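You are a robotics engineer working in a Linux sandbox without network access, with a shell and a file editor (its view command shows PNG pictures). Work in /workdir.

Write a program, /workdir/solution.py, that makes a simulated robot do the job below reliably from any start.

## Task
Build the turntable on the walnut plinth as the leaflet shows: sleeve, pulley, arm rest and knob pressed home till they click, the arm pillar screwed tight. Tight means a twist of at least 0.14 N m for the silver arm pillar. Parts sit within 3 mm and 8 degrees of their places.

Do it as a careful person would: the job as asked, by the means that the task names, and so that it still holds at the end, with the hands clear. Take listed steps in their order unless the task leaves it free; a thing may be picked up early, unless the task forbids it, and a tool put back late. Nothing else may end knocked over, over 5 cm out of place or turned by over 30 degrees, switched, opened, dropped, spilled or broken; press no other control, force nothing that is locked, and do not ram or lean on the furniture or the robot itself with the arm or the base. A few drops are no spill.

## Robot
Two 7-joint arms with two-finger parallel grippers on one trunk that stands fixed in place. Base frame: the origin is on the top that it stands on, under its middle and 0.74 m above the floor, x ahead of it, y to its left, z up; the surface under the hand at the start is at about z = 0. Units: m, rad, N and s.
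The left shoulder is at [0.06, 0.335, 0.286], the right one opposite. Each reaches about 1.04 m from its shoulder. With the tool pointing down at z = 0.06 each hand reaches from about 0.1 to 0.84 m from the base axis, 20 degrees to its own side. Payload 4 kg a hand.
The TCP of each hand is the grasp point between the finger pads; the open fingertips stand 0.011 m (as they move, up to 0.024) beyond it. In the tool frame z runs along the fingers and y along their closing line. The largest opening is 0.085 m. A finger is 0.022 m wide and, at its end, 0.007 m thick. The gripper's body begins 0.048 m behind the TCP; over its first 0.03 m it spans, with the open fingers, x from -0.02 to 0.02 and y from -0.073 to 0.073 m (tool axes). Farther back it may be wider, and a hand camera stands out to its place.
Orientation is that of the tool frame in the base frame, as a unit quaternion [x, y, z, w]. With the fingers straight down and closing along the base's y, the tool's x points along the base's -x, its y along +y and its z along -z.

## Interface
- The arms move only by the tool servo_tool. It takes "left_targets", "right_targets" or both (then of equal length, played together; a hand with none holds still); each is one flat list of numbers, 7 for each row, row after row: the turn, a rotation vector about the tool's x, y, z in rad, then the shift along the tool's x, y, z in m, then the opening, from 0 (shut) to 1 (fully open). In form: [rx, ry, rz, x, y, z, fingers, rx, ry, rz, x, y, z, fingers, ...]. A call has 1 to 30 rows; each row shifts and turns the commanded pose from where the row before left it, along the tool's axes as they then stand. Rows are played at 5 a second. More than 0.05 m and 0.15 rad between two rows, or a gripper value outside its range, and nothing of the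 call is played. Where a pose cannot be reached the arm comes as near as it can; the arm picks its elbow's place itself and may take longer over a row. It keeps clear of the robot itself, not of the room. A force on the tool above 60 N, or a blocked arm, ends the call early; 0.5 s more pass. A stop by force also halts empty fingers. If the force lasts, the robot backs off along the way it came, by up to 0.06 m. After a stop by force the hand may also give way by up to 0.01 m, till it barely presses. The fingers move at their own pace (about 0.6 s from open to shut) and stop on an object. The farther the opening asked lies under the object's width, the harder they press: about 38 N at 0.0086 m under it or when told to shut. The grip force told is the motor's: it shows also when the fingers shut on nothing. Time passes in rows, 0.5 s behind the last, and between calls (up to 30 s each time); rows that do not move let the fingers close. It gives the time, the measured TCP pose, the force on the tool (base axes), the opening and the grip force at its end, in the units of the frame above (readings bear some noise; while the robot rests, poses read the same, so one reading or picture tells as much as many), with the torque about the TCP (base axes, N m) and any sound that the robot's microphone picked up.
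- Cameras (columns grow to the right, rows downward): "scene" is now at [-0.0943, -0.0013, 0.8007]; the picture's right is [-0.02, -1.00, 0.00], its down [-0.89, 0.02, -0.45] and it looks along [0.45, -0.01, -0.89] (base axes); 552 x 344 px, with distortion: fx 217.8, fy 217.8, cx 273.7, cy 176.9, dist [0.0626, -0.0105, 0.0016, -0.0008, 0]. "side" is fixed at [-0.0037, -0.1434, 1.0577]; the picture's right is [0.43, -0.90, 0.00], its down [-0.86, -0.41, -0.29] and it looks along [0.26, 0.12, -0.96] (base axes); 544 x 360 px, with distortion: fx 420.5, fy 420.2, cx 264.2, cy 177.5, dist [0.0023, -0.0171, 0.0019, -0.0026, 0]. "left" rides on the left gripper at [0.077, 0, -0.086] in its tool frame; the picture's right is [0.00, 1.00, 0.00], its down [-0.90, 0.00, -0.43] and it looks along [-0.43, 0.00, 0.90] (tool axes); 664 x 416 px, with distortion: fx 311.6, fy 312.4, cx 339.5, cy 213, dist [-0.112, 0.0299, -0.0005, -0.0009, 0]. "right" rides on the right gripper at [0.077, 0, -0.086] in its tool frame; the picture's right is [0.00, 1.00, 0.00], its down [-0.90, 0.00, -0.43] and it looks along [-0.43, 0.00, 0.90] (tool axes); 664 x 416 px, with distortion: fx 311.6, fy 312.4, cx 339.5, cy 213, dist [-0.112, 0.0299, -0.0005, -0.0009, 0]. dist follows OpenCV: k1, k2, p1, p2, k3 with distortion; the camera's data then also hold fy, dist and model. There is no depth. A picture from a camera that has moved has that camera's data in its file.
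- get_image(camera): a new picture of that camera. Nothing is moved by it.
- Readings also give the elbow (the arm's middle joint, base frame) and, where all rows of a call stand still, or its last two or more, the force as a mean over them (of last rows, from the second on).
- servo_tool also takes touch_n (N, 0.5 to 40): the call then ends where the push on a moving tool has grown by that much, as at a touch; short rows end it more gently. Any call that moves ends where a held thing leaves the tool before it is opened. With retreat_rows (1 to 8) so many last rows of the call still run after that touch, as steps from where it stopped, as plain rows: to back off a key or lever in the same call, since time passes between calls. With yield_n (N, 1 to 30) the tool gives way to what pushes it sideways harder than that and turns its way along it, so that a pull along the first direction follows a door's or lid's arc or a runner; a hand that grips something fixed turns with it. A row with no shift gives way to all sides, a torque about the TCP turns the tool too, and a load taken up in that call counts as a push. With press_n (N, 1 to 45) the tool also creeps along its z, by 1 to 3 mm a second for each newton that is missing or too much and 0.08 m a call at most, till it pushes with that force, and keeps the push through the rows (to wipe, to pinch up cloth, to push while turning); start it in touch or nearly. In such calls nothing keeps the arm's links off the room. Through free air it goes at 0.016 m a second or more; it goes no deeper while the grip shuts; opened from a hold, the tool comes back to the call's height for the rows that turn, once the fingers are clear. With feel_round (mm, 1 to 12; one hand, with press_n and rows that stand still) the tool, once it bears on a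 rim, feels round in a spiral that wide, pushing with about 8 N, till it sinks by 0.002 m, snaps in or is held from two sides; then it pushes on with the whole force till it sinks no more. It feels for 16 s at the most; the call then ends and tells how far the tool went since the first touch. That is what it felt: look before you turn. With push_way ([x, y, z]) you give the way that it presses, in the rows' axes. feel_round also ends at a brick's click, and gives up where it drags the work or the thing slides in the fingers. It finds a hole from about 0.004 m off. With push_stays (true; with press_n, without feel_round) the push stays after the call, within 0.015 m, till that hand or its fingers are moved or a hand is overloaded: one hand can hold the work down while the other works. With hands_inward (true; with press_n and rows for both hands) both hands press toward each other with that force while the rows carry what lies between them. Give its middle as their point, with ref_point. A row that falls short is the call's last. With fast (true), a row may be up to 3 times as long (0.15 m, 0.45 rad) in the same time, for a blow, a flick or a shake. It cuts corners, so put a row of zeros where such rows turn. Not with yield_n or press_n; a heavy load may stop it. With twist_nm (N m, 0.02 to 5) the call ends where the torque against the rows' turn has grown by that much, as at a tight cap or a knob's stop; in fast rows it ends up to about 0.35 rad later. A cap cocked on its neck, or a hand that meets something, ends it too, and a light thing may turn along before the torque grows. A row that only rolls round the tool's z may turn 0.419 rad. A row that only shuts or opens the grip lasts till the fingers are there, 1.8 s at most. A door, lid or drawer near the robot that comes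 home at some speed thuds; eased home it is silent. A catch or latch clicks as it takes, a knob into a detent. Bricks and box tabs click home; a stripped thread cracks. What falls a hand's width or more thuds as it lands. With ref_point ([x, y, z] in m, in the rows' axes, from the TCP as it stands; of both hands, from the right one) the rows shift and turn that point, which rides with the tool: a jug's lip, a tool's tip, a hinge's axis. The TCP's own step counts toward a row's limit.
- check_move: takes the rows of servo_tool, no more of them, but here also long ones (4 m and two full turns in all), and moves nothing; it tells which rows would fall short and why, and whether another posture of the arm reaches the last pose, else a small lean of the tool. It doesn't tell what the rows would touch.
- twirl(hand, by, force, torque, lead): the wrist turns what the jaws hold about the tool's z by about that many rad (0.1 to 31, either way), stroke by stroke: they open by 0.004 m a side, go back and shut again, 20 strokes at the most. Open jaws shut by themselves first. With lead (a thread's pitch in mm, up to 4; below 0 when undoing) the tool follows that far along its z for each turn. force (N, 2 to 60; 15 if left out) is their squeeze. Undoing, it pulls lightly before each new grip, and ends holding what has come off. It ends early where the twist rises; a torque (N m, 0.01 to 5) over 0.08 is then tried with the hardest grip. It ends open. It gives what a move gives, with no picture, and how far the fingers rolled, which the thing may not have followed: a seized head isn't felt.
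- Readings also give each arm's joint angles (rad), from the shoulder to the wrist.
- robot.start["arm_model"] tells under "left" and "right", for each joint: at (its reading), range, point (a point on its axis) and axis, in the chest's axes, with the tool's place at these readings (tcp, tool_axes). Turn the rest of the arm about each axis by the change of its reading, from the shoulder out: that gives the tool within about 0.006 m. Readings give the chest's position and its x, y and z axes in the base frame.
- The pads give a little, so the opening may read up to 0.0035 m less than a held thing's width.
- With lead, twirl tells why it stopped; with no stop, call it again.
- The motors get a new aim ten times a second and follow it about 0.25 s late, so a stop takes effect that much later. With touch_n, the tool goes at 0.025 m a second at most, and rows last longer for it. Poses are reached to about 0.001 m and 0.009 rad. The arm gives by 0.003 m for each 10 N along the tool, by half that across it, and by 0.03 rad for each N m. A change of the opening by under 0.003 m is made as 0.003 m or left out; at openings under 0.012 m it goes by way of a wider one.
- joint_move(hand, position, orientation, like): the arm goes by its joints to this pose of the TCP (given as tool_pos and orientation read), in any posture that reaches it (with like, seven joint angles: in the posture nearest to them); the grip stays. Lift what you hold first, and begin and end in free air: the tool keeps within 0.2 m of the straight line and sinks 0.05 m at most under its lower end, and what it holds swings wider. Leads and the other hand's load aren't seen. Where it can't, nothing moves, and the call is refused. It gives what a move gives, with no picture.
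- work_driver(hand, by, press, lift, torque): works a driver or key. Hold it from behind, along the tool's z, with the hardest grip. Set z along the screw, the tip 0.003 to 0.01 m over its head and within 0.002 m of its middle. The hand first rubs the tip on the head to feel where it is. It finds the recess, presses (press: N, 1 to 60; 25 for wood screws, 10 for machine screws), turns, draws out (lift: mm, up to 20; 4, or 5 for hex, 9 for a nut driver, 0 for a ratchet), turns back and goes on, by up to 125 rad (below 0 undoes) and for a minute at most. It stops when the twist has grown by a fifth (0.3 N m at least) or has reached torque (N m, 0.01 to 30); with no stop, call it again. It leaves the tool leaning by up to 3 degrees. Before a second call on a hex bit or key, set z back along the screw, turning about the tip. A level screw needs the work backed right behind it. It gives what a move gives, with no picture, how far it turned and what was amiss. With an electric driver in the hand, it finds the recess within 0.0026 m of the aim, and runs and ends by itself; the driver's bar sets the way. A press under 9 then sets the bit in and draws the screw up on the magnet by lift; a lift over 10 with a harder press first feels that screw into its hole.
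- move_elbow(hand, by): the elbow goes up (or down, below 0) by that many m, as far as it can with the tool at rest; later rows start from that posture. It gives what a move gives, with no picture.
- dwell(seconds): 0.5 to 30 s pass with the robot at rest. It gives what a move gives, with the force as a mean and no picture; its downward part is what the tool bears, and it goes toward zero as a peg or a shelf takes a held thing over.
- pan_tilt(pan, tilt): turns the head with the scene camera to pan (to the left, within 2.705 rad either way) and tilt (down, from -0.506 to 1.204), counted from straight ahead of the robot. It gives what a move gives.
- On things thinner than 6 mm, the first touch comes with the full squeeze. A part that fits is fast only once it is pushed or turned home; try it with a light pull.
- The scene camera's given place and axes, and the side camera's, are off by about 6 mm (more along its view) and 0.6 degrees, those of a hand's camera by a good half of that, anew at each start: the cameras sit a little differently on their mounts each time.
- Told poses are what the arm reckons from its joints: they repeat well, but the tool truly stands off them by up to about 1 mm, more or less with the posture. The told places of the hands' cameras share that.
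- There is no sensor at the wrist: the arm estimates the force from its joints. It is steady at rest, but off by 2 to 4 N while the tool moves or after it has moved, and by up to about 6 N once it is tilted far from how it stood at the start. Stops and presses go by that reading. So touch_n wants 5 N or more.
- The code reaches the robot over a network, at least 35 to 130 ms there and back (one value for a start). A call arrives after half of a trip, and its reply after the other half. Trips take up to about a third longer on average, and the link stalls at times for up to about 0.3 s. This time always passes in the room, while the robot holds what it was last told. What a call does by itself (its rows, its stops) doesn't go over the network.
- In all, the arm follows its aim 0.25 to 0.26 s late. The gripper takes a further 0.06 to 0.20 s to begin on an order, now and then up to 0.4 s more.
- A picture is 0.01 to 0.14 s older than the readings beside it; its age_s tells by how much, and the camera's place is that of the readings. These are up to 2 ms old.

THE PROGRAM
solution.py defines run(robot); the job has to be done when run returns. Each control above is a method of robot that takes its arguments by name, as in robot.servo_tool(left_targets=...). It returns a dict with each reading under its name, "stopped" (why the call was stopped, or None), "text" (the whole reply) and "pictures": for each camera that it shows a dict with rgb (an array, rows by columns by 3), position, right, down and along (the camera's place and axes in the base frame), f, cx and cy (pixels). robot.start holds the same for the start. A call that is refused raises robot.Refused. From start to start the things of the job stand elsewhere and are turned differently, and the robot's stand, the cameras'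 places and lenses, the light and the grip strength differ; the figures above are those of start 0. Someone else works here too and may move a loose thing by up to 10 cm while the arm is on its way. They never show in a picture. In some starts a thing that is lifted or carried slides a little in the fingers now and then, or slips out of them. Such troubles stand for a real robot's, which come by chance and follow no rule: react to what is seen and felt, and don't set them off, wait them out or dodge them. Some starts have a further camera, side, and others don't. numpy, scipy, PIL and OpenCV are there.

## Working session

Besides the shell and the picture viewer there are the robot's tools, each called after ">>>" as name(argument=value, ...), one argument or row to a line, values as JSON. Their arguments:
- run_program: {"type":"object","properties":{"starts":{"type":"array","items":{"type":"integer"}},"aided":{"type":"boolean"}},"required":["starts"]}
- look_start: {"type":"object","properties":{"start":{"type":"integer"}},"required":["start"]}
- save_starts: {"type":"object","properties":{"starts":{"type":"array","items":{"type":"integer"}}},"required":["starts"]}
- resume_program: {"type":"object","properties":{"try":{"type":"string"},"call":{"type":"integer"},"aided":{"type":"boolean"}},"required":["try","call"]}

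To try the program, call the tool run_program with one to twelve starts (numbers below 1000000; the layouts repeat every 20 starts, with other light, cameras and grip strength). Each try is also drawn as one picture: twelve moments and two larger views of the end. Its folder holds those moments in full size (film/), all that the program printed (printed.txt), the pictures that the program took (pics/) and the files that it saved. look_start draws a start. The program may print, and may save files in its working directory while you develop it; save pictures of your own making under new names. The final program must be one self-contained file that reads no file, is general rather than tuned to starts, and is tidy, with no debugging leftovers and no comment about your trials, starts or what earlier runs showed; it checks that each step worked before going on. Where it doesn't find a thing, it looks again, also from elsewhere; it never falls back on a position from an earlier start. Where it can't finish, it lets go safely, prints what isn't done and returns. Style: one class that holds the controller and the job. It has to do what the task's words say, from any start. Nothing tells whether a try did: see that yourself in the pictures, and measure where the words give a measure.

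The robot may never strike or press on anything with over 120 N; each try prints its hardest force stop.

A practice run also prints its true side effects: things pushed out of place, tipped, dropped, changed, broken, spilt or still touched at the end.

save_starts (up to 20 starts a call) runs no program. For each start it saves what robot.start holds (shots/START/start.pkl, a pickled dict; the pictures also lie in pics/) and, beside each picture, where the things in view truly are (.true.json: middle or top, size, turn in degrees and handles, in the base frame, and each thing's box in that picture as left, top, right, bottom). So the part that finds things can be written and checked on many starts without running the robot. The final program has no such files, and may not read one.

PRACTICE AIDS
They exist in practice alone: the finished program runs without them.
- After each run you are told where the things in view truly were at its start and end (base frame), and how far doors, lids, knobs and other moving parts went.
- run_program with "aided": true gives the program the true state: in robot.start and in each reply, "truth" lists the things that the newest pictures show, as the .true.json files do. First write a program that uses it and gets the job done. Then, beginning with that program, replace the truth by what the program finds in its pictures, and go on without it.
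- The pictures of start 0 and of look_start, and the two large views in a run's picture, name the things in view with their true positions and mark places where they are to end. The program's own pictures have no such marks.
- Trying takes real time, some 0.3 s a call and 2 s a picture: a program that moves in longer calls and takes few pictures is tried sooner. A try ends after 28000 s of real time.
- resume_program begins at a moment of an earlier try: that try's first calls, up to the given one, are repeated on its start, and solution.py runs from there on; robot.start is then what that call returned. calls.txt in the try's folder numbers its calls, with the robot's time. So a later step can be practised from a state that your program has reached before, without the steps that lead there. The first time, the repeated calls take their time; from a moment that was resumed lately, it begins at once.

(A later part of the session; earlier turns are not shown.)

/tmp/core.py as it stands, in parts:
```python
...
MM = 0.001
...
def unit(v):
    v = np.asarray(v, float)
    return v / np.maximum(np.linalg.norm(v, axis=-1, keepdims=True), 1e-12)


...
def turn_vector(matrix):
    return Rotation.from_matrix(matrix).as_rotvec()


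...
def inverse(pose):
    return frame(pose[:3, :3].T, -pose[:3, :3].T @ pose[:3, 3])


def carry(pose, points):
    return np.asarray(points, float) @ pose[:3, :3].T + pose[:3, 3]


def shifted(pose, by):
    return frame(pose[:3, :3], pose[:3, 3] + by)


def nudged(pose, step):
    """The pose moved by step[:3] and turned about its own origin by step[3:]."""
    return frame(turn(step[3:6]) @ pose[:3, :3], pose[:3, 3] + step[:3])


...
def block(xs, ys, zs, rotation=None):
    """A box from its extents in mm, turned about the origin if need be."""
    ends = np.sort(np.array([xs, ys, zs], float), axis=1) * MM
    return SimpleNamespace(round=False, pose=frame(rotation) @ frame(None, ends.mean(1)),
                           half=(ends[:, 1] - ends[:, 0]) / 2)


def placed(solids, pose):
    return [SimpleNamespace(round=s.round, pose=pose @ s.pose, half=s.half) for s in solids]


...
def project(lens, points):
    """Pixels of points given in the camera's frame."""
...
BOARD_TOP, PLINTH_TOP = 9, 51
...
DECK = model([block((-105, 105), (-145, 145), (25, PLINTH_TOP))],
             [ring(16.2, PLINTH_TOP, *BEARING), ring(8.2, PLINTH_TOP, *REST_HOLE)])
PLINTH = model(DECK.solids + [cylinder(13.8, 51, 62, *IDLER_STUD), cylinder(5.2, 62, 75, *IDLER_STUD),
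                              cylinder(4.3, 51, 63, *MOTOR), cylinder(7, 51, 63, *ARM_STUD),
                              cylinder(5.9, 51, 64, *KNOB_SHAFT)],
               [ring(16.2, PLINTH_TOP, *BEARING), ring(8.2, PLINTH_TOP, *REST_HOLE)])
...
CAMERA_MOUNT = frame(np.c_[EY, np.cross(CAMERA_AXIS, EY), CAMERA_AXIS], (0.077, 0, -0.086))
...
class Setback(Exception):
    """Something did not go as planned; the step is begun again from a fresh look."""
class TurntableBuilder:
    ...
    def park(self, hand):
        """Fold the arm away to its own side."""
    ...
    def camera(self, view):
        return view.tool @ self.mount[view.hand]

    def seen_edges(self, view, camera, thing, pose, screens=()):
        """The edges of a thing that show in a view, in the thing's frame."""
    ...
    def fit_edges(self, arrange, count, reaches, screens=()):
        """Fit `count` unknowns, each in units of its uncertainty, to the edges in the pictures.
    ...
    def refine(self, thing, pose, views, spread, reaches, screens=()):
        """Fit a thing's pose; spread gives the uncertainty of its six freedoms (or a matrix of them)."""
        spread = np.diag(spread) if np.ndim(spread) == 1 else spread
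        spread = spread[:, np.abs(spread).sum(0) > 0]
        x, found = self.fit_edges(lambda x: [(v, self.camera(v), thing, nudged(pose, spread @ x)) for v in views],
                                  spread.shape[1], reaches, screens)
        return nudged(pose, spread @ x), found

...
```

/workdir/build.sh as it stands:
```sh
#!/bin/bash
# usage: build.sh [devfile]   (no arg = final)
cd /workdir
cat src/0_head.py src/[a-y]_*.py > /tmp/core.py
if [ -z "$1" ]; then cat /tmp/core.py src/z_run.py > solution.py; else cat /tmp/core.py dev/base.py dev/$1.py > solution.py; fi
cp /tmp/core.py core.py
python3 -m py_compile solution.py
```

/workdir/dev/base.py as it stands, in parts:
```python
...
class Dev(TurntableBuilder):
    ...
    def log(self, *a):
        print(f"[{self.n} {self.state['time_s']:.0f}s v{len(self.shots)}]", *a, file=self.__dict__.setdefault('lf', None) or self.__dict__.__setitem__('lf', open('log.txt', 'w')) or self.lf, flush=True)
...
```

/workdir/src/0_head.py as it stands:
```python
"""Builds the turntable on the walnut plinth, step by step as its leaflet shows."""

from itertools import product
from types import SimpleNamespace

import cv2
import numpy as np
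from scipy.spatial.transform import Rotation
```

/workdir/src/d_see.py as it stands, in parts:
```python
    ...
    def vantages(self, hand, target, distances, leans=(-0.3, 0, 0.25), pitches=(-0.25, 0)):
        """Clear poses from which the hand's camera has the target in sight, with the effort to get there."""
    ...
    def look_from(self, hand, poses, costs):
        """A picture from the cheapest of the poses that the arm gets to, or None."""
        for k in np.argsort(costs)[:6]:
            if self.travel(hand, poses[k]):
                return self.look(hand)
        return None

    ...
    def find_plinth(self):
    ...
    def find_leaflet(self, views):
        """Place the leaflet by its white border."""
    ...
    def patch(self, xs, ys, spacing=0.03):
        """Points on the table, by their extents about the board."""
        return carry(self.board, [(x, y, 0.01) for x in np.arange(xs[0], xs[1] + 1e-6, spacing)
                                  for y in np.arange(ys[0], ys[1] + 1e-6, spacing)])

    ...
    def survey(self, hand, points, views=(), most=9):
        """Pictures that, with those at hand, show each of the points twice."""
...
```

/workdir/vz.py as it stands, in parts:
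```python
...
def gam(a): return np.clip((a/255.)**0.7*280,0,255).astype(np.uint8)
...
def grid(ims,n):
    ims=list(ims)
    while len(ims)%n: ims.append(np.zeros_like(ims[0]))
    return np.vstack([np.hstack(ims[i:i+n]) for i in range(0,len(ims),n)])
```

```bash
cd /workdir && cat src/d_see.py; cat src/z_run.py; cat dev/base.py dev/survey.py; cat vz.py
```

```text
    # ------------------------------------------------------------ looking

    @staticmethod
    def lens_of(picture):
        return SimpleNamespace(fx=picture["f"], fy=picture.get("fy", picture["f"]), cx=picture["cx"], cy=picture["cy"],
                               dist=np.array(picture.get("dist", np.zeros(5))), size=picture["rgb"].shape[1::-1])

    def look(self, hand):
        picture = self.call("get_image", camera=hand)["pictures"][hand]
        return SimpleNamespace(hand=hand, tool=self.pose(hand), opening=self.opening(hand), lens=self.lens_of(picture),
                               image=cv2.GaussianBlur(picture["rgb"].astype(np.float32), (0, 0), 0.7))

    def camera(self, view):
        return view.tool @ self.mount[view.hand]

    def seen_edges(self, view, camera, thing, pose, screens=()):
        """The edges of a thing that show in a view, in the thing's frame."""
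        eye = carry(inverse(pose), camera[:3, 3])
        edges = outline(thing, eye)
        local = carry(inverse(camera) @ pose, edges[:, :3])
        edges = edges[(local[:, 2] > 0.04) & in_picture(view.lens, project(view.lens, local))]
        edges = edges[~hidden(thing.solids, edges[:, :3], eye)]
        screens = placed(finger_solids(view.opening), view.tool) + list(screens)
        return edges[~hidden(screens, carry(pose, edges[:, :3]), camera[:3, 3])]

    def fit_edges(self, arrange, count, reaches, screens=()):
        """Fit `count` unknowns, each in units of its uncertainty, to the edges in the pictures.

        arrange(x) lists (view, camera pose, thing, thing's pose); the result is x and the share of edges found."""
        x, found = np.zeros(count), 0.0
        for reach in reaches:
            probes = [arrange(x + 0.01 * step) for step in np.eye(count)]
            slopes, offsets, contrasts = [], [], []
            for k, (view, camera, thing, pose) in enumerate(arrange(x)):
                edges = self.seen_edges(view, camera, thing, pose, screens)
                if len(edges) < 5:
                    continue
                pixels, normals = edge_pixels(view.lens, inverse(camera) @ pose, edges)
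                moved = [project(view.lens, carry(inverse(p[k][1]) @ p[k][3], edges[:, :3])) for p in probes]
                slopes.append(((np.array(moved) - pixels) * normals).sum(-1).T / 0.01)
                offset, contrast = find_edges(view.image, pixels, normals, reach)
                offsets.append(offset)
                contrasts.append(contrast)
            if not slopes:
                return x, 0.0
            slope, offset, contrast = np.vstack(slopes), np.concatenate(offsets), np.concatenate(contrasts)
            step = np.zeros(count)
            for tolerance in (1.0, 0.4, 0.25, 0.25, 0.25):
                miss = offset - slope @ step
                weight = contrast ** 2 / (contrast ** 2 + 64) / (1 + (miss / (tolerance * reach)) ** 2)
                step = np.linalg.solve(slope.T @ (slope * weight[:, None]) + np.eye(count),
                                       slope.T @ (weight * offset) - x)
            x = x + step
            found = float(np.mean((np.abs(offset - slope @ step) < 0.8) & (contrast > 4)))
        return x, found

    def refine(self, thing, pose, views, spread, reaches, screens=()):
        """Fit a thing's pose; spread gives the uncertainty of its six freedoms (or a matrix of them)."""
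        spread = np.diag(spread) if np.ndim(spread) == 1 else spread
        spread = spread[:, np.abs(spread).sum(0) > 0]
        x, found = self.fit_edges(lambda x: [(v, self.camera(v), thing, nudged(pose, spread @ x)) for v in views],
                                  spread.shape[1], reaches, screens)
        return nudged(pose, spread @ x), found

    def vantages(self, hand, target, distances, leans=(-0.3, 0, 0.25), pitches=(-0.25, 0)):
        """Clear poses from which the hand's camera has the target in sight, with the effort to get there."""
        poses = []
        for azimuth, lean, far, pitch in product(np.arange(24) * np.pi / 12, leans, distances, pitches):
            camera = frame(tool_turn(azimuth, lean)) @ self.mount[hand]
            eye = target - far * camera[:3, :3] @ (0, np.sin(pitch), np.cos(pitch))
            poses.append(frame(tool_turn(azimuth, lean), eye - camera[:3, 3]))
        poses, effort = self.reachable(hand, np.array(poses))
        screens = self.tall_things(hand)
        clear = np.array([not hidden(screens, target + 0.02 * np.array([EX, -EX, EY, -EY]) + 0.012 * EZ,
                                     (pose @ self.mount[hand])[:3, 3]).any() for pose in poses], bool)
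        return poses[clear], effort[clear]

    def tall_things(self, hand):
        return (MAST + self.column(hand) + self.column(self.other(hand)) + self.arm_solids(self.other(hand))
                + placed(LEAFLET.solids, self.leaflet) + self.clutter)

    def reachable(self, hand, poses):
        gaps, gap, room = self.room_for(hand, poses, self.moving_spheres(hand), self.obstacles())
        poses = poses[(gaps.min(1) > 0.02) & (gap > 0.025) & (room > 0.1)]
        return poses, self.effort(hand, poses)

    def effort(self, hand, poses):
        """The largest turn of a joint on the way to each pose."""
        if not len(poses):
            return np.zeros(0)
        angles = self.postures(hand, np.concatenate([self.aim[hand][None], poses]))[0]
        angles[0, 6] = self.joints(hand)[6]
        return np.abs((angles[1:] - angles[0]) * (1.5, 1.5, 1, 1.5, 1, 1, 1)).max(1)

    def look_from(self, hand, poses, costs):
        """A picture from the cheapest of the poses that the arm gets to, or None."""
        for k in np.argsort(costs)[:6]:
            if self.travel(hand, poses[k]):
                return self.look(hand)
        return None

    # ------------------------------------------------------------ the plinth and the cameras

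    def glimpse_plinth(self, picture):
        """The plinth's rough pose and how well it stands out: the red-brown oblong in a picture from afar."""
        cell = 0.004
        grid = np.stack(np.meshgrid(np.arange(-0.1, 0.9, cell), np.arange(-0.9, 0.9, cell), PLINTH_TOP * MM,
                                    indexing="ij"), -1)[:, :, 0]
        camera = frame(np.c_[picture["right"], picture["down"], picture["along"]], picture["position"])
        lens = self.lens_of(picture)
        pixels = project(lens, carry(inverse(camera), grid))
        rgb = sample(picture["rgb"].astype(np.float32), pixels) + 8
        red = np.log(rgb[..., 0] / rgb[..., 1])
        red = np.clip(red - np.median(red), 0.1, 0.5) * in_picture(lens, pixels, 0)
        along, across = np.abs(np.mgrid[-50:51, -50:51] * cell)
        best = (-np.inf, None)
        for yaw in np.radians(np.arange(-40, 41, 2)):
            spin = cv2.getRotationMatrix2D((50, 50), np.degrees(yaw), 1)
            inside, border = (cv2.warpAffine(((along < 0.105 + m) & (across < 0.145 + m)).astype(np.float32), spin,
                                             (101, 101)) for m in (0, 0.02))
            border -= inside
            score = cv2.filter2D(red.astype(np.float32), -1, inside / inside.sum() - border / border.sum())
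            at = np.unravel_index(score.argmax(), score.shape)
            if score[at] > best[0]:
                best = (score[at], frame(turn(yaw * EZ), grid[at] * (1, 1, 0)))
        return best

    def find_plinth(self):
        score, pose = self.glimpse_plinth(self.robot.start["pictures"]["scene"])
        for pan in (0, -0.6, 0.6):
            if score > 0.12:
                break
            self.call("pan_tilt", pan=pan, tilt=1.0)
            score, pose = self.glimpse_plinth(self.call("get_image", camera="scene")["pictures"]["scene"])
        if score <= 0.12:
            raise Setback("the plinth is not to be seen")
        self.plinth = self.board = pose
        self.leaflet = pose @ frame(None, (0.14, 0, 0))

    def calibrate(self, hand):
        """Find how the hand's camera sits on its mount, from views of the plinth from several sides."""
        toward = unit((self.arms[hand].shoulder - self.plinth[:3, 3]) * (1, 1, 0))
        target = carry(self.plinth, (-0.01, 0, PLINTH_TOP * MM)) + 0.04 * toward
        views = []
        for far, lean in ((0.3, -0.2), (0.22, 0), (0.3, 0), (0.22, -0.3)):
            poses, effort = self.vantages(hand, target, (far, far + 0.05), (lean, lean - 0.15, lean + 0.15), (-0.15,))
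            likeness = sum(np.exp(3 * (poses[:, :3, 0] @ v.tool[:3, 0] - 1)) for v in views)
            view = self.look_from(hand, poses, 0.15 * effort + likeness)
            views += [view] if view else []
        for thing, reaches in ((DECK, (16, 16, 12, 12, 8, 8, 5, 4)), (PLINTH, (3, 2, 2, 2))):
            known = bool(self.calibrated)
            mount, plinth = self.mount[hand], self.plinth
            spread = np.array([0.003] * 3 + [0.007] * 3 + [0.002 if known else 0.01] * 2 + [0, 0, 0, 0.03])

            def moved(x):
                return mount @ nudged(np.eye(4), (x * spread)[:6]), nudged(plinth, (x * spread)[6:])

            x, found = self.fit_edges(lambda x: [(v, v.tool @ moved(x)[0], thing, moved(x)[1]) for v in views], 12, reaches)
            self.mount[hand], self.plinth = moved(x)
        if len(views) < 2 or found < 0.45:
            self.mount[hand] = CAMERA_MOUNT
            raise Setback(f"the {hand} camera does not make out the plinth")
        self.calibrated.add(hand)
        return views

    def find_leaflet(self, views):
        """Place the leaflet by its white border."""
        rim = np.vstack([stroke((0, -210, 0), (0, 210, 0), 14)] + [stroke((0, y, 0), (0, y, 200), 14) for y in (-210, 210)])
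        inward = np.where(rim[:, 2:3] > 0, -np.sign(rim[:, 1:2]) * EY, EZ)
        sheet = turn(LEAFLET_LEAN * EY)
        poses = np.array([self.board @ frame(turn(yaw * EZ), (x, y, 0)) for x, y, yaw in product(
            np.arange(0.125, 0.215, 0.003), np.arange(-0.06, 0.061, 0.003), np.radians(np.arange(-8, 8.1, 0.8)))])
        score = np.zeros(len(poses))
        for view in views:
            bright = np.log(view.image.min(-1) + 10)
            inside, outside = (project(view.lens, carry_all(inverse(self.camera(view)) @ poses,
                                                            (rim[:, :3] + side * 0.003 * inward) @ sheet.T))
                               for side in (1, -1))
            contrast = np.clip(sample(bright, inside) - sample(bright, outside), -0.3, 0.3)
            score += (contrast * in_picture(view.lens, inside)).sum(1)
        self.leaflet = poses[score.argmax()]

    # ------------------------------------------------------------ looking over the table

    def patch(self, xs, ys, spacing=0.03):
        """Points on the table, by their extents about the board."""
        return carry(self.board, [(x, y, 0.01) for x in np.arange(xs[0], xs[1] + 1e-6, spacing)
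                                  for y in np.arange(ys[0], ys[1] + 1e-6, spacing)])

    def in_sight(self, hand, lens, tool, points):
        """Which of the points a picture from this pose shows well."""
        camera = tool @ self.mount[hand]
        local = carry(inverse(camera), points)
        ray = camera[:3, 3] - points
        good = (in_picture(lens, project(lens, local), 25) & (local[:, 2] > 0)
                & (np.linalg.norm(ray, axis=1) < 0.45) & (unit(ray)[:, 2] > 0.68))
        screens = self.tall_things(hand) + placed(DECK.solids, self.plinth) + placed(finger_solids(OPEN), tool)
        good[good] = ~hidden(screens, points[good], camera[:3, 3], 0.004)
        return good

    def survey(self, hand, points, views=(), most=9):
        """Pictures that, with those at hand, show each of the points twice."""
        lens = self.lens_of(self.robot.start["pictures"][hand])
        self.set_jaws(hand, OPEN)
        spots = {tuple(np.round(p[:2] / 0.09) * 0.09) for p in points}
        poses = np.array([frame(tool_turn(azimuth, lean), (x, y, height)) for (x, y), azimuth, (lean, height) in
                          product(spots, np.arange(8) * np.pi / 4 + 0.3, ((-0.3, 0.21), (0, 0.24)))])
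        poses, _ = self.reachable(hand, poses)
        if not len(poses):
            return []
        shows = np.array([self.in_sight(hand, lens, pose, points) for pose in poses])
        wanted = np.full(len(points), 2.0) - sum(self.in_sight(v.hand, v.lens, v.tool, points) for v in views)
        chosen = []
        while len(chosen) < most:
            gain = shows @ np.maximum(wanted, 0) ** 2
            for pose in chosen:
                gain[np.linalg.norm((poses @ self.mount[hand] - pose @ self.mount[hand])[:, :3, 3], axis=1) < 0.08] = 0
            if gain.max() < 6:
                break
            chosen.append(poses[gain.argmax()])
            wanted = wanted - shows[gain.argmax()]
        taken = []
        while chosen:
            pose = chosen.pop(int(self.effort(hand, np.array(chosen)).argmin()))
            if self.travel(hand, pose):
                taken.append(self.look(hand))
        return taken


def run(robot):
    TurntableBuilder(robot).build()


import pickle, time, traceback
np.set_printoptions(precision=2, suppress=True, linewidth=200)
FULL = dict(pulley='brass motor pulley', sleeve='brass bearing sleeve', hub='cream drive hub', idler='rubber idler wheel', pillar='silver arm pillar', knob='teal speed knob', rest='black arm rest', counterweight='brass counterweight', adapter='yellow singles adapter', weight='black record weight', platter='spoked platter', tonearm='tonearm', plinth='walnut plinth', leaflet='turntable leaflet')
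class Dev(TurntableBuilder):
    def __init__(self, robot):
        self.shots = []; self.truth = {}; self.n = 0; self.tag = ''; self.t0 = time.time()
        super().__init__(robot)
        self.note(robot.start)
    def note(self, reply):
        for t in reply.get('truth') or []:
            for k, n in FULL.items():
                if n == t['name']: self.truth[k] = t
    def call(self, control, **a):
        r = super().call(control, **a); self.n += 1; self.note(r); self.reply = r
        return r
    def shortfall(self, hand, poses):
        r = super().shortfall(hand, poses); self.n += 1
        if r: self.log('short', r[:170])
        return r
    def look(self, hand):
        v = super().look(hand)
        self.shots.append(dict(hand=hand, tool=v.tool, opening=v.opening, lens=v.lens, rgb=self.reply['pictures'][hand]['rgb'], tag=self.tag, n=self.n, truth=dict(self.truth), q=self.joints(hand)))
        v.id = len(self.shots) - 1
        return v
    def log(self, *a):
        print(f"[{self.n} {self.state['time_s']:.0f}s v{len(self.shots)}]", *a, file=self.__dict__.setdefault('lf', None) or self.__dict__.__setitem__('lf', open('log.txt', 'w')) or self.lf, flush=True)
    KEEP = 'mount calibrated plinth board leaflet clutter where fitted'.split()
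    def save(self):
        pickle.dump(dict(shots=self.shots, truth=self.truth, start={k: v for k, v in self.robot.start.items() if k != 'pictures'}, **{k: getattr(self, k) for k in self.KEEP}), open('dump.pkl', 'wb'))
def run(robot):
    b = Dev(robot)
    try: main(b)
    except Exception: b.log(traceback.format_exc()); print('CRASH', traceback.format_exc()[-500:])
    b.log('real', round(time.time() - b.t0)); b.save()
def main(b):
    b.find_plinth(); b.log(b.plinth[:2,3]*1e3)
    b.park('left'); b.log('parked',b.joints('left'))
    b.tag='cal'; V=b.calibrate('right'); b.board=b.plinth; b.log('cal',len(V),(b.plinth[:2,3]-b.truth['plinth']['centre'][:2])*1e3,np.degrees(turn_vector(b.plinth[:3,:3])),(b.mount['right']-CAMERA_MOUNT)[:3,3]*1e3)
    b.find_leaflet(V); b.log('leaflet',(carry(b.leaflet,(0.0965,0,0))[:2]-b.truth['leaflet']['centre'][:2])*1e3,np.degrees(turn_vector(b.leaflet[:3,:3]))[2]-90-b.truth['leaflet']['yaw'])
    b.tag='survey'; W=b.survey('right',b.patch((-0.36,0.36),(-0.54,0.12)),V); b.log('survey',len(W))
    for s in b.shots: b.log(s['q'],b.postures('right',s['tool'][None])[0][0])
import pickle,cv2,numpy as np
def proj(p,X):
    X=np.atleast_2d(X)-np.array(p['position'])
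    x=X@np.array(p['right']);y=X@np.array(p['down']);z=X@np.array(p['along'])
    x=x/z;y=y/z;r=x*x+y*y;k1,k2,p1,p2,k3=p['dist']
    d=1+k1*r+k2*r*r+k3*r**3
    return np.c_[p['f']*(x*d+2*p1*x*y+p2*(r+2*x*x))+p['cx'],p['fy']*(y*d+p1*(r+2*y*y)+2*p2*x*y)+p['cy']]
def ray(p,uv):
    K=np.array([[p['f'],0,p['cx']],[0,p['fy'],p['cy']],[0,0,1]])
    q=cv2.undistortPoints(np.array(uv,float).reshape(-1,1,2),K,np.array(p['dist'],float)).reshape(-1,2)
    d=q[:,:1]*p['right']+q[:,1:]*p['down']+p['along']
    return d/np.linalg.norm(d,axis=1,keepdims=True)
def gam(a): return np.clip((a/255.)**0.7*280,0,255).astype(np.uint8)
def crop(p,X,w=60,k=3,h=None):
    h=h or w
    u,v=proj(p,X)[0]
    M=np.array([[-1/k,0,u+w],[0,-1/k,v+h]])
    return gam(cv2.warpAffine(p['rgb'][...,::-1],M,(int(2*w*k),int(2*h*k)),flags=cv2.INTER_CUBIC|cv2.WARP_INVERSE_MAP))
def grid(ims,n):
    ims=list(ims)
    while len(ims)%n: ims.append(np.zeros_like(ims[0]))
    return np.vstack([np.hstack(ims[i:i+n]) for i in range(0,len(ims),n)])
```

```bash
cd /workdir && cat > off.py <<'EOF'
import pickle, cv2, numpy as np, importlib, glob, time
from core import *
import core
from vz import gam, grid
np.set_printoptions(precision=2, suppress=True, linewidth=200)
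class Fake:
    class Refused(Exception): pass
    def __init__(s,start): s.start=start
def rundir(n):
    return glob.glob('/workdir/runs/%03d_*'%n)[0]
def load(n,cls=TurntableBuilder):
    d=pickle.load(open(rundir(n)+'/dump.pkl','rb'))
    b=cls(Fake(d['start']))
    for k,v in d.items():
        if k not in('shots','start'): setattr(b,k,v)
    V=[]
    for i,s in enumerate(d['shots']):
        V.append(SimpleNamespace(**s,id=i,image=cv2.GaussianBlur(s['rgb'].astype(np.float32),(0,0),0.7)))
    return b,V
def overlay(b,v,things,k=1,center=None,w=80,col=(0,255,0),h=None,screens=(),text=None):
    img=gam(v.rgb[...,::-1]); cam=b.camera(v)
    if center is not None:
        c=project(v.lens,carry(inverse(cam),center)); h=h or w
        o=c-(w,h); size=(int(2*w*k),int(2*h*k))
    else: o=np.zeros(2); size=(int(img.shape[1]*k),int(img.shape[0]*k))
    M=np.array([[1/k,0,o[0]],[0,1/k,o[1]]])
    out=cv2.warpAffine(img,M,size,flags=cv2.INTER_CUBIC|cv2.WARP_INVERSE_MAP)
    cols=[col,(0,0,255),(255,0,255),(255,255,0),(0,255,255)]
    for t in things:
        th,pose=t[:2]
        e=b.seen_edges(v,cam,th,pose,screens)
        if not len(e): continue
        px=(project(v.lens,carry(inverse(cam)@pose,e[:,:3]))-o)*k
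        for p in px: cv2.circle(out,(int(round(p[0]*8)),int(round(p[1]*8))),6,t[2] if len(t)>2 else col,-1,cv2.LINE_AA,3)
    if text: cv2.putText(out,text,(3,14),0,0.45,(0,255,255),1,cv2.LINE_AA)
    return out
EOF
cat runs/006_start20/log.txt | head -8
cat > t1.py <<'EOF'
from off import *
b,V=load(6)
print(b.truth['plinth'])
cv2.imwrite('v/a.png',grid([overlay(b,v,[(PLINTH,b.plinth)],1.3) for v in V[:4]],2))
EOF
python3 t1.py
```

```text
[0 0s v0] [348.  72.]
[3 9s v0] parked [-1.43  0.05  0.3   2.2  -0.02  0.89  0.04]
[15 23s v4] cal 4 [-0.35  0.6 ] [0.   0.   0.81] [-0.17  0.98 -1.67]
[15 23s v4] leaflet [ 3.01 -0.61] 0.4133018176498666
[43 52s v13] survey 9
[43 52s v13] [ 0.02  0.58 -0.93  1.59  0.12  1.16  1.45] [ 0.6   0.41 -0.    1.62 -0.36  1.21  1.9 ]
[43 52s v13] [ 0.27  0.51 -1.12  1.82  0.65  1.07  2.04] [ 1.04  0.28 -0.    1.84  0.09  0.89  2.57]
[43 52s v13] [ 0.77  0.64 -0.34  1.04  0.16  1.64 -0.28] [ 0.93  0.62 -0.    1.05 -0.02  1.62 -0.15]
{'name': 'walnut plinth', 'centre': [0.347, 0.08, 0.042], 'size': [0.29, 0.21, 0.066], 'yaw': -90.0, 'tilt': 0, 'foot_top_z': [0.009, 0.075]}
```

View /workdir/v/a.png

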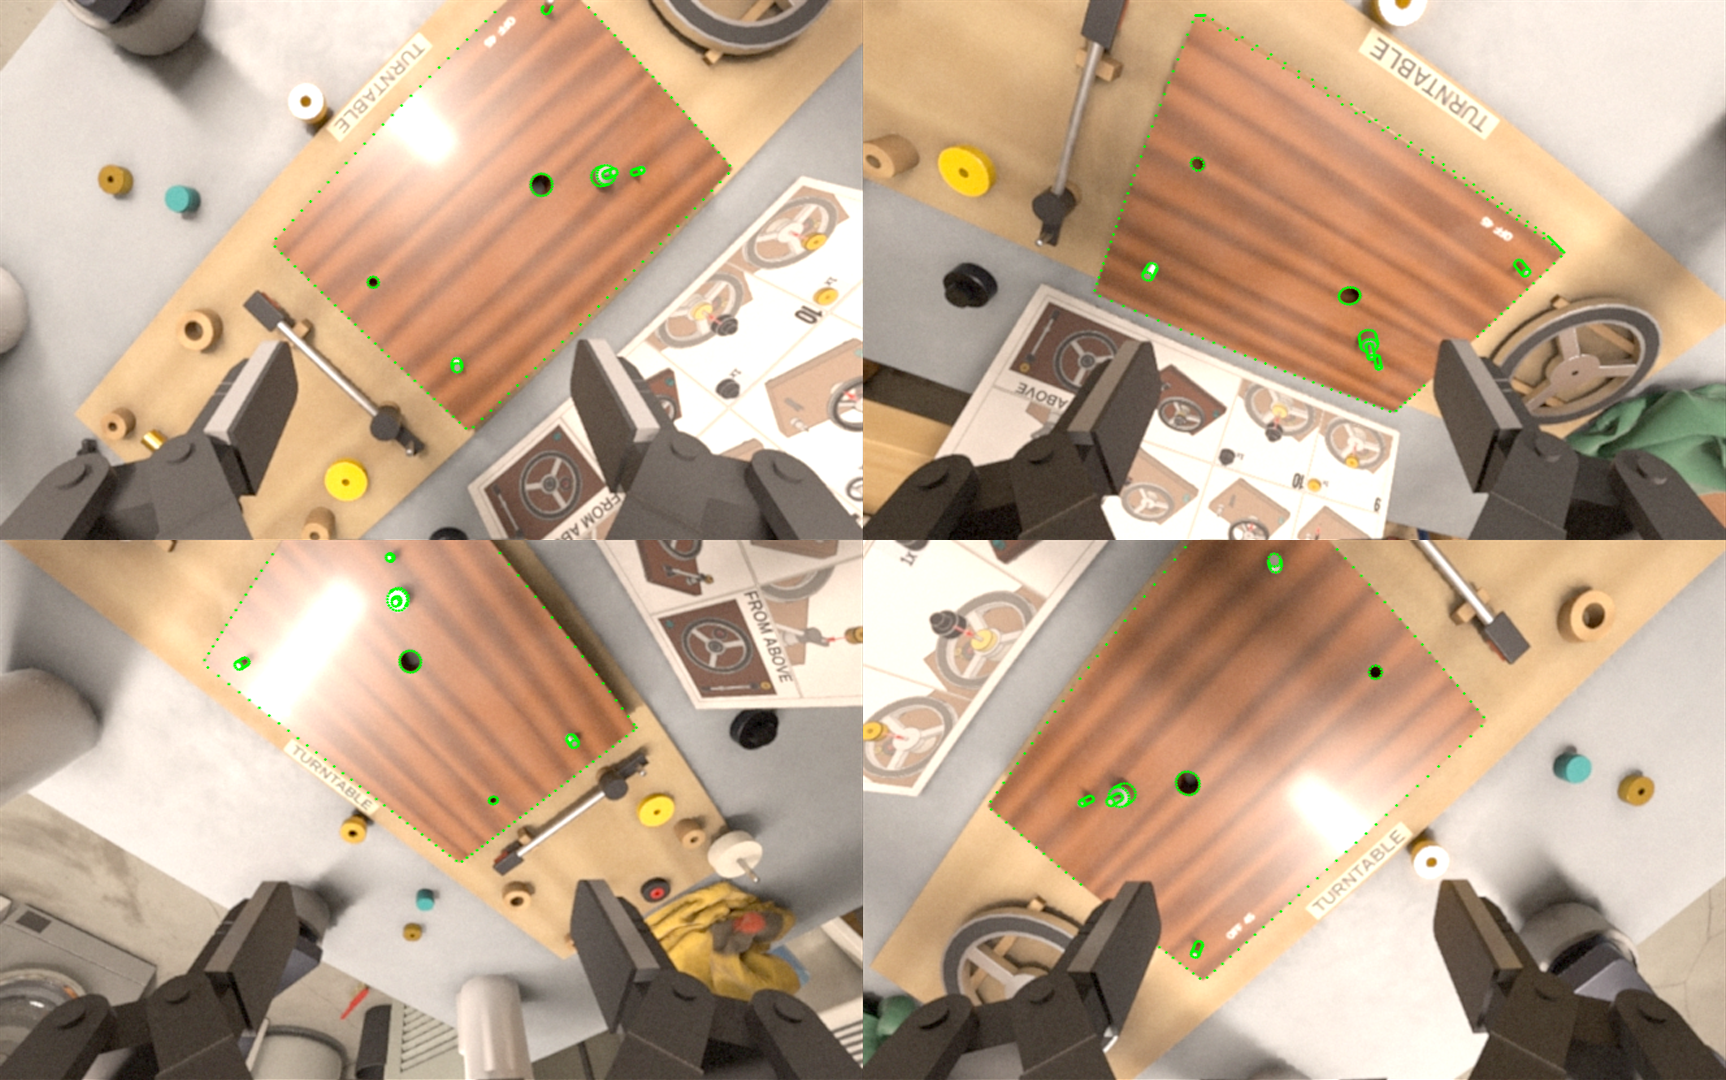

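```bash
cd /workdir && cat > t1.py <<'EOF'
from off import *
b,V=load(6)
print({k:(t['yaw'],t['tilt']) for k,t in b.truth.items()})
def cal(views,known=False):
    mount, plinth = b.mount['right'], b.plinth
    spread = np.array([0.003] * 3 + [0.007] * 3 + [0.01] * 2 + [0, 0, 0, 0.03])
    def moved(x): return mount @ nudged(np.eye(4), (x * spread)[:6]), nudged(plinth, (x * spread)[6:])
    x, found = b.fit_edges(lambda x: [(v, v.tool @ moved(x)[0], PLINTH, moved(x)[1]) for v in views], 12, (4,3,3,2,2,2))
    m,p=moved(x)
    print(len(views),found,(p[:2,3]-b.truth['plinth']['centre'][:2])*1e3,np.degrees(turn_vector(p[:3,:3])),(m-CAMERA_MOUNT)[:3,3]*1e3,np.degrees(turn_vector(m[:3,:3]@CAMERA_MOUNT[:3,:3].T)))
    return m,p
cal(V[:4]); m,p=cal(V); cal(V[4:])
b.mount['right']=m;b.plinth=p
for v in V:
    e=b.seen_edges(v,b.camera(v),PLINTH,p)
    if len(e)<50: continue
    q,f=b.refine(PLINTH,p,[v],np.array([.003,.003,.003,0,0,.02]),(3,2,2))
    print(v.id,len(e),round(f,2),(q-p)[:3,3]*1e3,np.degrees(turn_vector(q[:3,:3]))[2].round(2),v.tool[:3,3],v.q)
EOF
python3 t1.py
```

```text
{'plinth': (-90.0, 0), 'idler': (-78.0, 0), 'counterweight': (-73.0, 0), 'adapter': (-131.0, 0), 'weight': (-45.0, 0), 'hub': (-136.0, 0), 'platter': (-90.0, 0), 'tonearm': (-90.0, 0), 'sleeve': (92.0, 0), 'pulley': (-88.0, 90), 'rest': (38.0, 90), 'knob': (-118.0, 0), 'pillar': (-90.0, 0), 'leaflet': (-92.0, 0)}
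4 0.8039068369646882 [-0.41  0.64] [0.   0.   0.89] [-0.07  0.88 -1.61] [-0.44 -0.39 -0.85]
13 0.7996099463676255 [0.23 0.12] [ 0.    0.   -0.06] [-0.31  1.64 -1.75] [-0.55 -0.33  0.09]
9 0.7819444444444444 [0.34 0.17] [ 0.    0.   -0.02] [ 0.27  1.23 -1.31] [-0.54 -0.41  0.04]
0 311 0.85 [-0.1  -0.3  -0.06] -0.0 [ 0.36 -0.    0.24] [ 0.02  0.58 -0.93  1.59  0.12  1.16  1.45]
1 386 0.82 [-0.19  0.35  0.03] -0.15 [0.29 0.03 0.22] [ 0.27  0.51 -1.12  1.82  0.65  1.07  2.04]
2 318 0.76 [ 0.09  0.08 -0.27] 0.04 [0.36 0.08 0.29] [ 0.77  0.64 -0.34  1.04  0.16  1.64 -0.28]
3 316 0.79 [0.15 0.04 0.09] -0.05 [0.3  0.06 0.22] [ 1.16  0.45  0.06  1.57  0.13  1.17 -1.94]
4 185 0.81 [-0.39 -0.13  0.02] -0.01 [ 0.36 -0.09  0.21] [ 0.99  0.25  0.1   1.96  0.35  0.9  -1.59]
5 130 0.95 [ 0.22  0.32 -0.37] -0.01 [ 0.18 -0.18  0.24] [ 0.95 -0.21  0.04  2.27  0.01  1.08 -1.4 ]
7 52 0.8 [0.23 0.27 0.86] -0.01 [ 0.18 -0.45  0.24] [ 0.22 -0.41  0.67  2.32  0.27  1.16 -1.77]
8 101 0.78 [ 0.71 -0.35  0.28] -0.14 [ 0.63 -0.27  0.24] [ 0.36  0.71  0.55  1.11 -0.35  1.41  0.43]
11 91 0.94 [-0.21  0.56  1.63] -0.21 [ 0.18 -0.    0.21] [ 0.7   0.41 -0.47  1.78 -0.04  1.19  2.31]
12 122 0.74 [-0.07 -0.22 -0.21] -0.38 [ 0.09 -0.    0.21] [ 0.82  0.17 -0.43  2.09 -0.29  0.87  1.6 ]
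```

```bash
cd /workdir && python3 - <<'EOF'
s=open('src/d_see.py').read()
a=s.index('    def calibrate(self, hand):'); e=s.index('    def find_leaflet')
s=s[:a]+'''    def adjust(self, hand, views, thing, reaches):
        """Fit the camera's mount, and for the first camera the plinth's pose; tells the share of edges found."""
        views = [v for v in views if len(self.seen_edges(v, self.camera(v), thing, self.plinth)) > 60]
        first = not self.calibrated - {hand}
        mount, plinth = self.mount[hand], self.plinth
        spread = np.r_[[0.003] * 3, [0.007] * 3, np.array([0.01, 0.01, 0, 0, 0, 0.03]) * (1 if first else 0.05),
                       [0.0003] * 3 * len(views)]

        def arrange(x):
            step = x * spread
            return [(view, shifted(view.tool, slack) @ mount @ nudged(np.eye(4), step[:6]), thing,
                     nudged(plinth, step[6:12])) for view, slack in zip(views, step[12:].reshape(-1, 3))]

        x, found = self.fit_edges(arrange, len(spread), reaches)
        self.mount[hand] = mount @ nudged(np.eye(4), (x * spread)[:6])
        if first:
            self.plinth = self.board = nudged(plinth, (x * spread)[6:12])
        return found

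    def calibrate(self, hand):
        """Find how the hand's camera sits on its mount, from views of the plinth from several sides."""
        toward = unit((self.arms[hand].shoulder - self.plinth[:3, 3]) * (1, 1, 0))
        views = []
        for far, lean, aside in ((0.3, -0.2, 0), (0.22, 0, 0.06), (0.3, 0, 0), (0.22, -0.3, -0.06)):
            target = carry(self.plinth, (-0.01, aside, PLINTH_TOP * MM)) + 0.04 * toward
            poses, effort = self.vantages(hand, target, (far, far + 0.05), (lean, lean - 0.15, lean + 0.15), (-0.15,))
            likeness = sum(np.exp(3 * (poses[:, :3, 0] @ v.tool[:3, 0] - 1)) for v in views)
            view = self.look_from(hand, poses, 0.15 * effort + likeness)
            views += [view] if view else []
        self.adjust(hand, views, DECK, (16, 16, 12, 12, 8, 8, 5, 4))
        if len(views) < 2 or self.adjust(hand, views, PLINTH, (3, 2, 2, 2)) < 0.45:
            self.mount[hand] = CAMERA_MOUNT
            raise Setback(f"the {hand} camera does not make out the plinth")
        self.calibrated.add(hand)
        return views

'''+s[e:]
open('src/d_see.py','w').write(s)
EOF
cat > dev/survey.py <<'EOF'
def main(b):
    b.find_plinth()
    b.park('left')
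    def rep(t): b.log(t,(b.plinth[:2,3]-b.truth['plinth']['centre'][:2])*1e3,np.degrees(turn_vector(b.plinth[:3,:3]))[2]-90-b.truth['plinth']['yaw'],(b.mount['right']-CAMERA_MOUNT)[:3,3]*1e3,np.degrees(turn_vector(b.mount['right'][:3,:3]@CAMERA_MOUNT[:3,:3].T)))
    b.tag='cal'; V=b.calibrate('right'); rep('cal%d'%len(V))
    b.find_leaflet(V); b.log('leaflet',(carry(b.leaflet,(0.0965,0,0))[:2]-b.truth['leaflet']['centre'][:2])*1e3,np.degrees(turn_vector(b.leaflet[:3,:3]))[2]-90-b.truth['leaflet']['yaw'])
    b.clutter=placed([block((-80,150),(-650,-430),(0,130))],b.board)
    b.tag='survey'; W=b.survey('right',b.patch((-0.36,0.36),(-0.54,0.12)),V); b.log('survey',len(W))
    f=b.adjust('right',V+W,PLINTH,(3,2,2)); rep('adj %.2f'%f)
EOF
./build.sh survey && cat > t1.py <<'EOF'
from off import *
b,V=load(6)
b.mount['right']=CAMERA_MOUNT; b.plinth=shifted(b.plinth,(0.008,-0.008,0))
def rep(t): print(t,(b.plinth[:2,3]-b.truth['plinth']['centre'][:2])*1e3,np.degrees(turn_vector(b.plinth[:3,:3]))[2]-90-b.truth['plinth']['yaw'],(b.mount['right']-CAMERA_MOUNT)[:3,3]*1e3,np.degrees(turn_vector(b.mount['right'][:3,:3]@CAMERA_MOUNT[:3,:3].T)))
t=time.time()
rep(b.adjust('right',V[:4],DECK,(16,16,12,12,8,8,5,4)));rep(b.adjust('right',V[:4],PLINTH,(3,2,2,2)));rep(b.adjust('right',V,PLINTH,(3,2,2)));print(time.time()-t)
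EOF
python3 t1.py
```

```text
0.9153094462540716 [0.03 0.3 ] 0.317113269817213 [-0.46  1.49 -1.9 ] [-0.47 -0.31 -0.28]
0.8033033033033034 [-0.14  0.43] 0.46771513856165825 [-0.09  1.31 -1.65] [-0.47 -0.38 -0.43]
0.8066326530612244 [0.22 0.18] -0.04616404089887283 [-0.16  1.68 -1.69] [-0.53 -0.36  0.08]
0.2651488780975342
```

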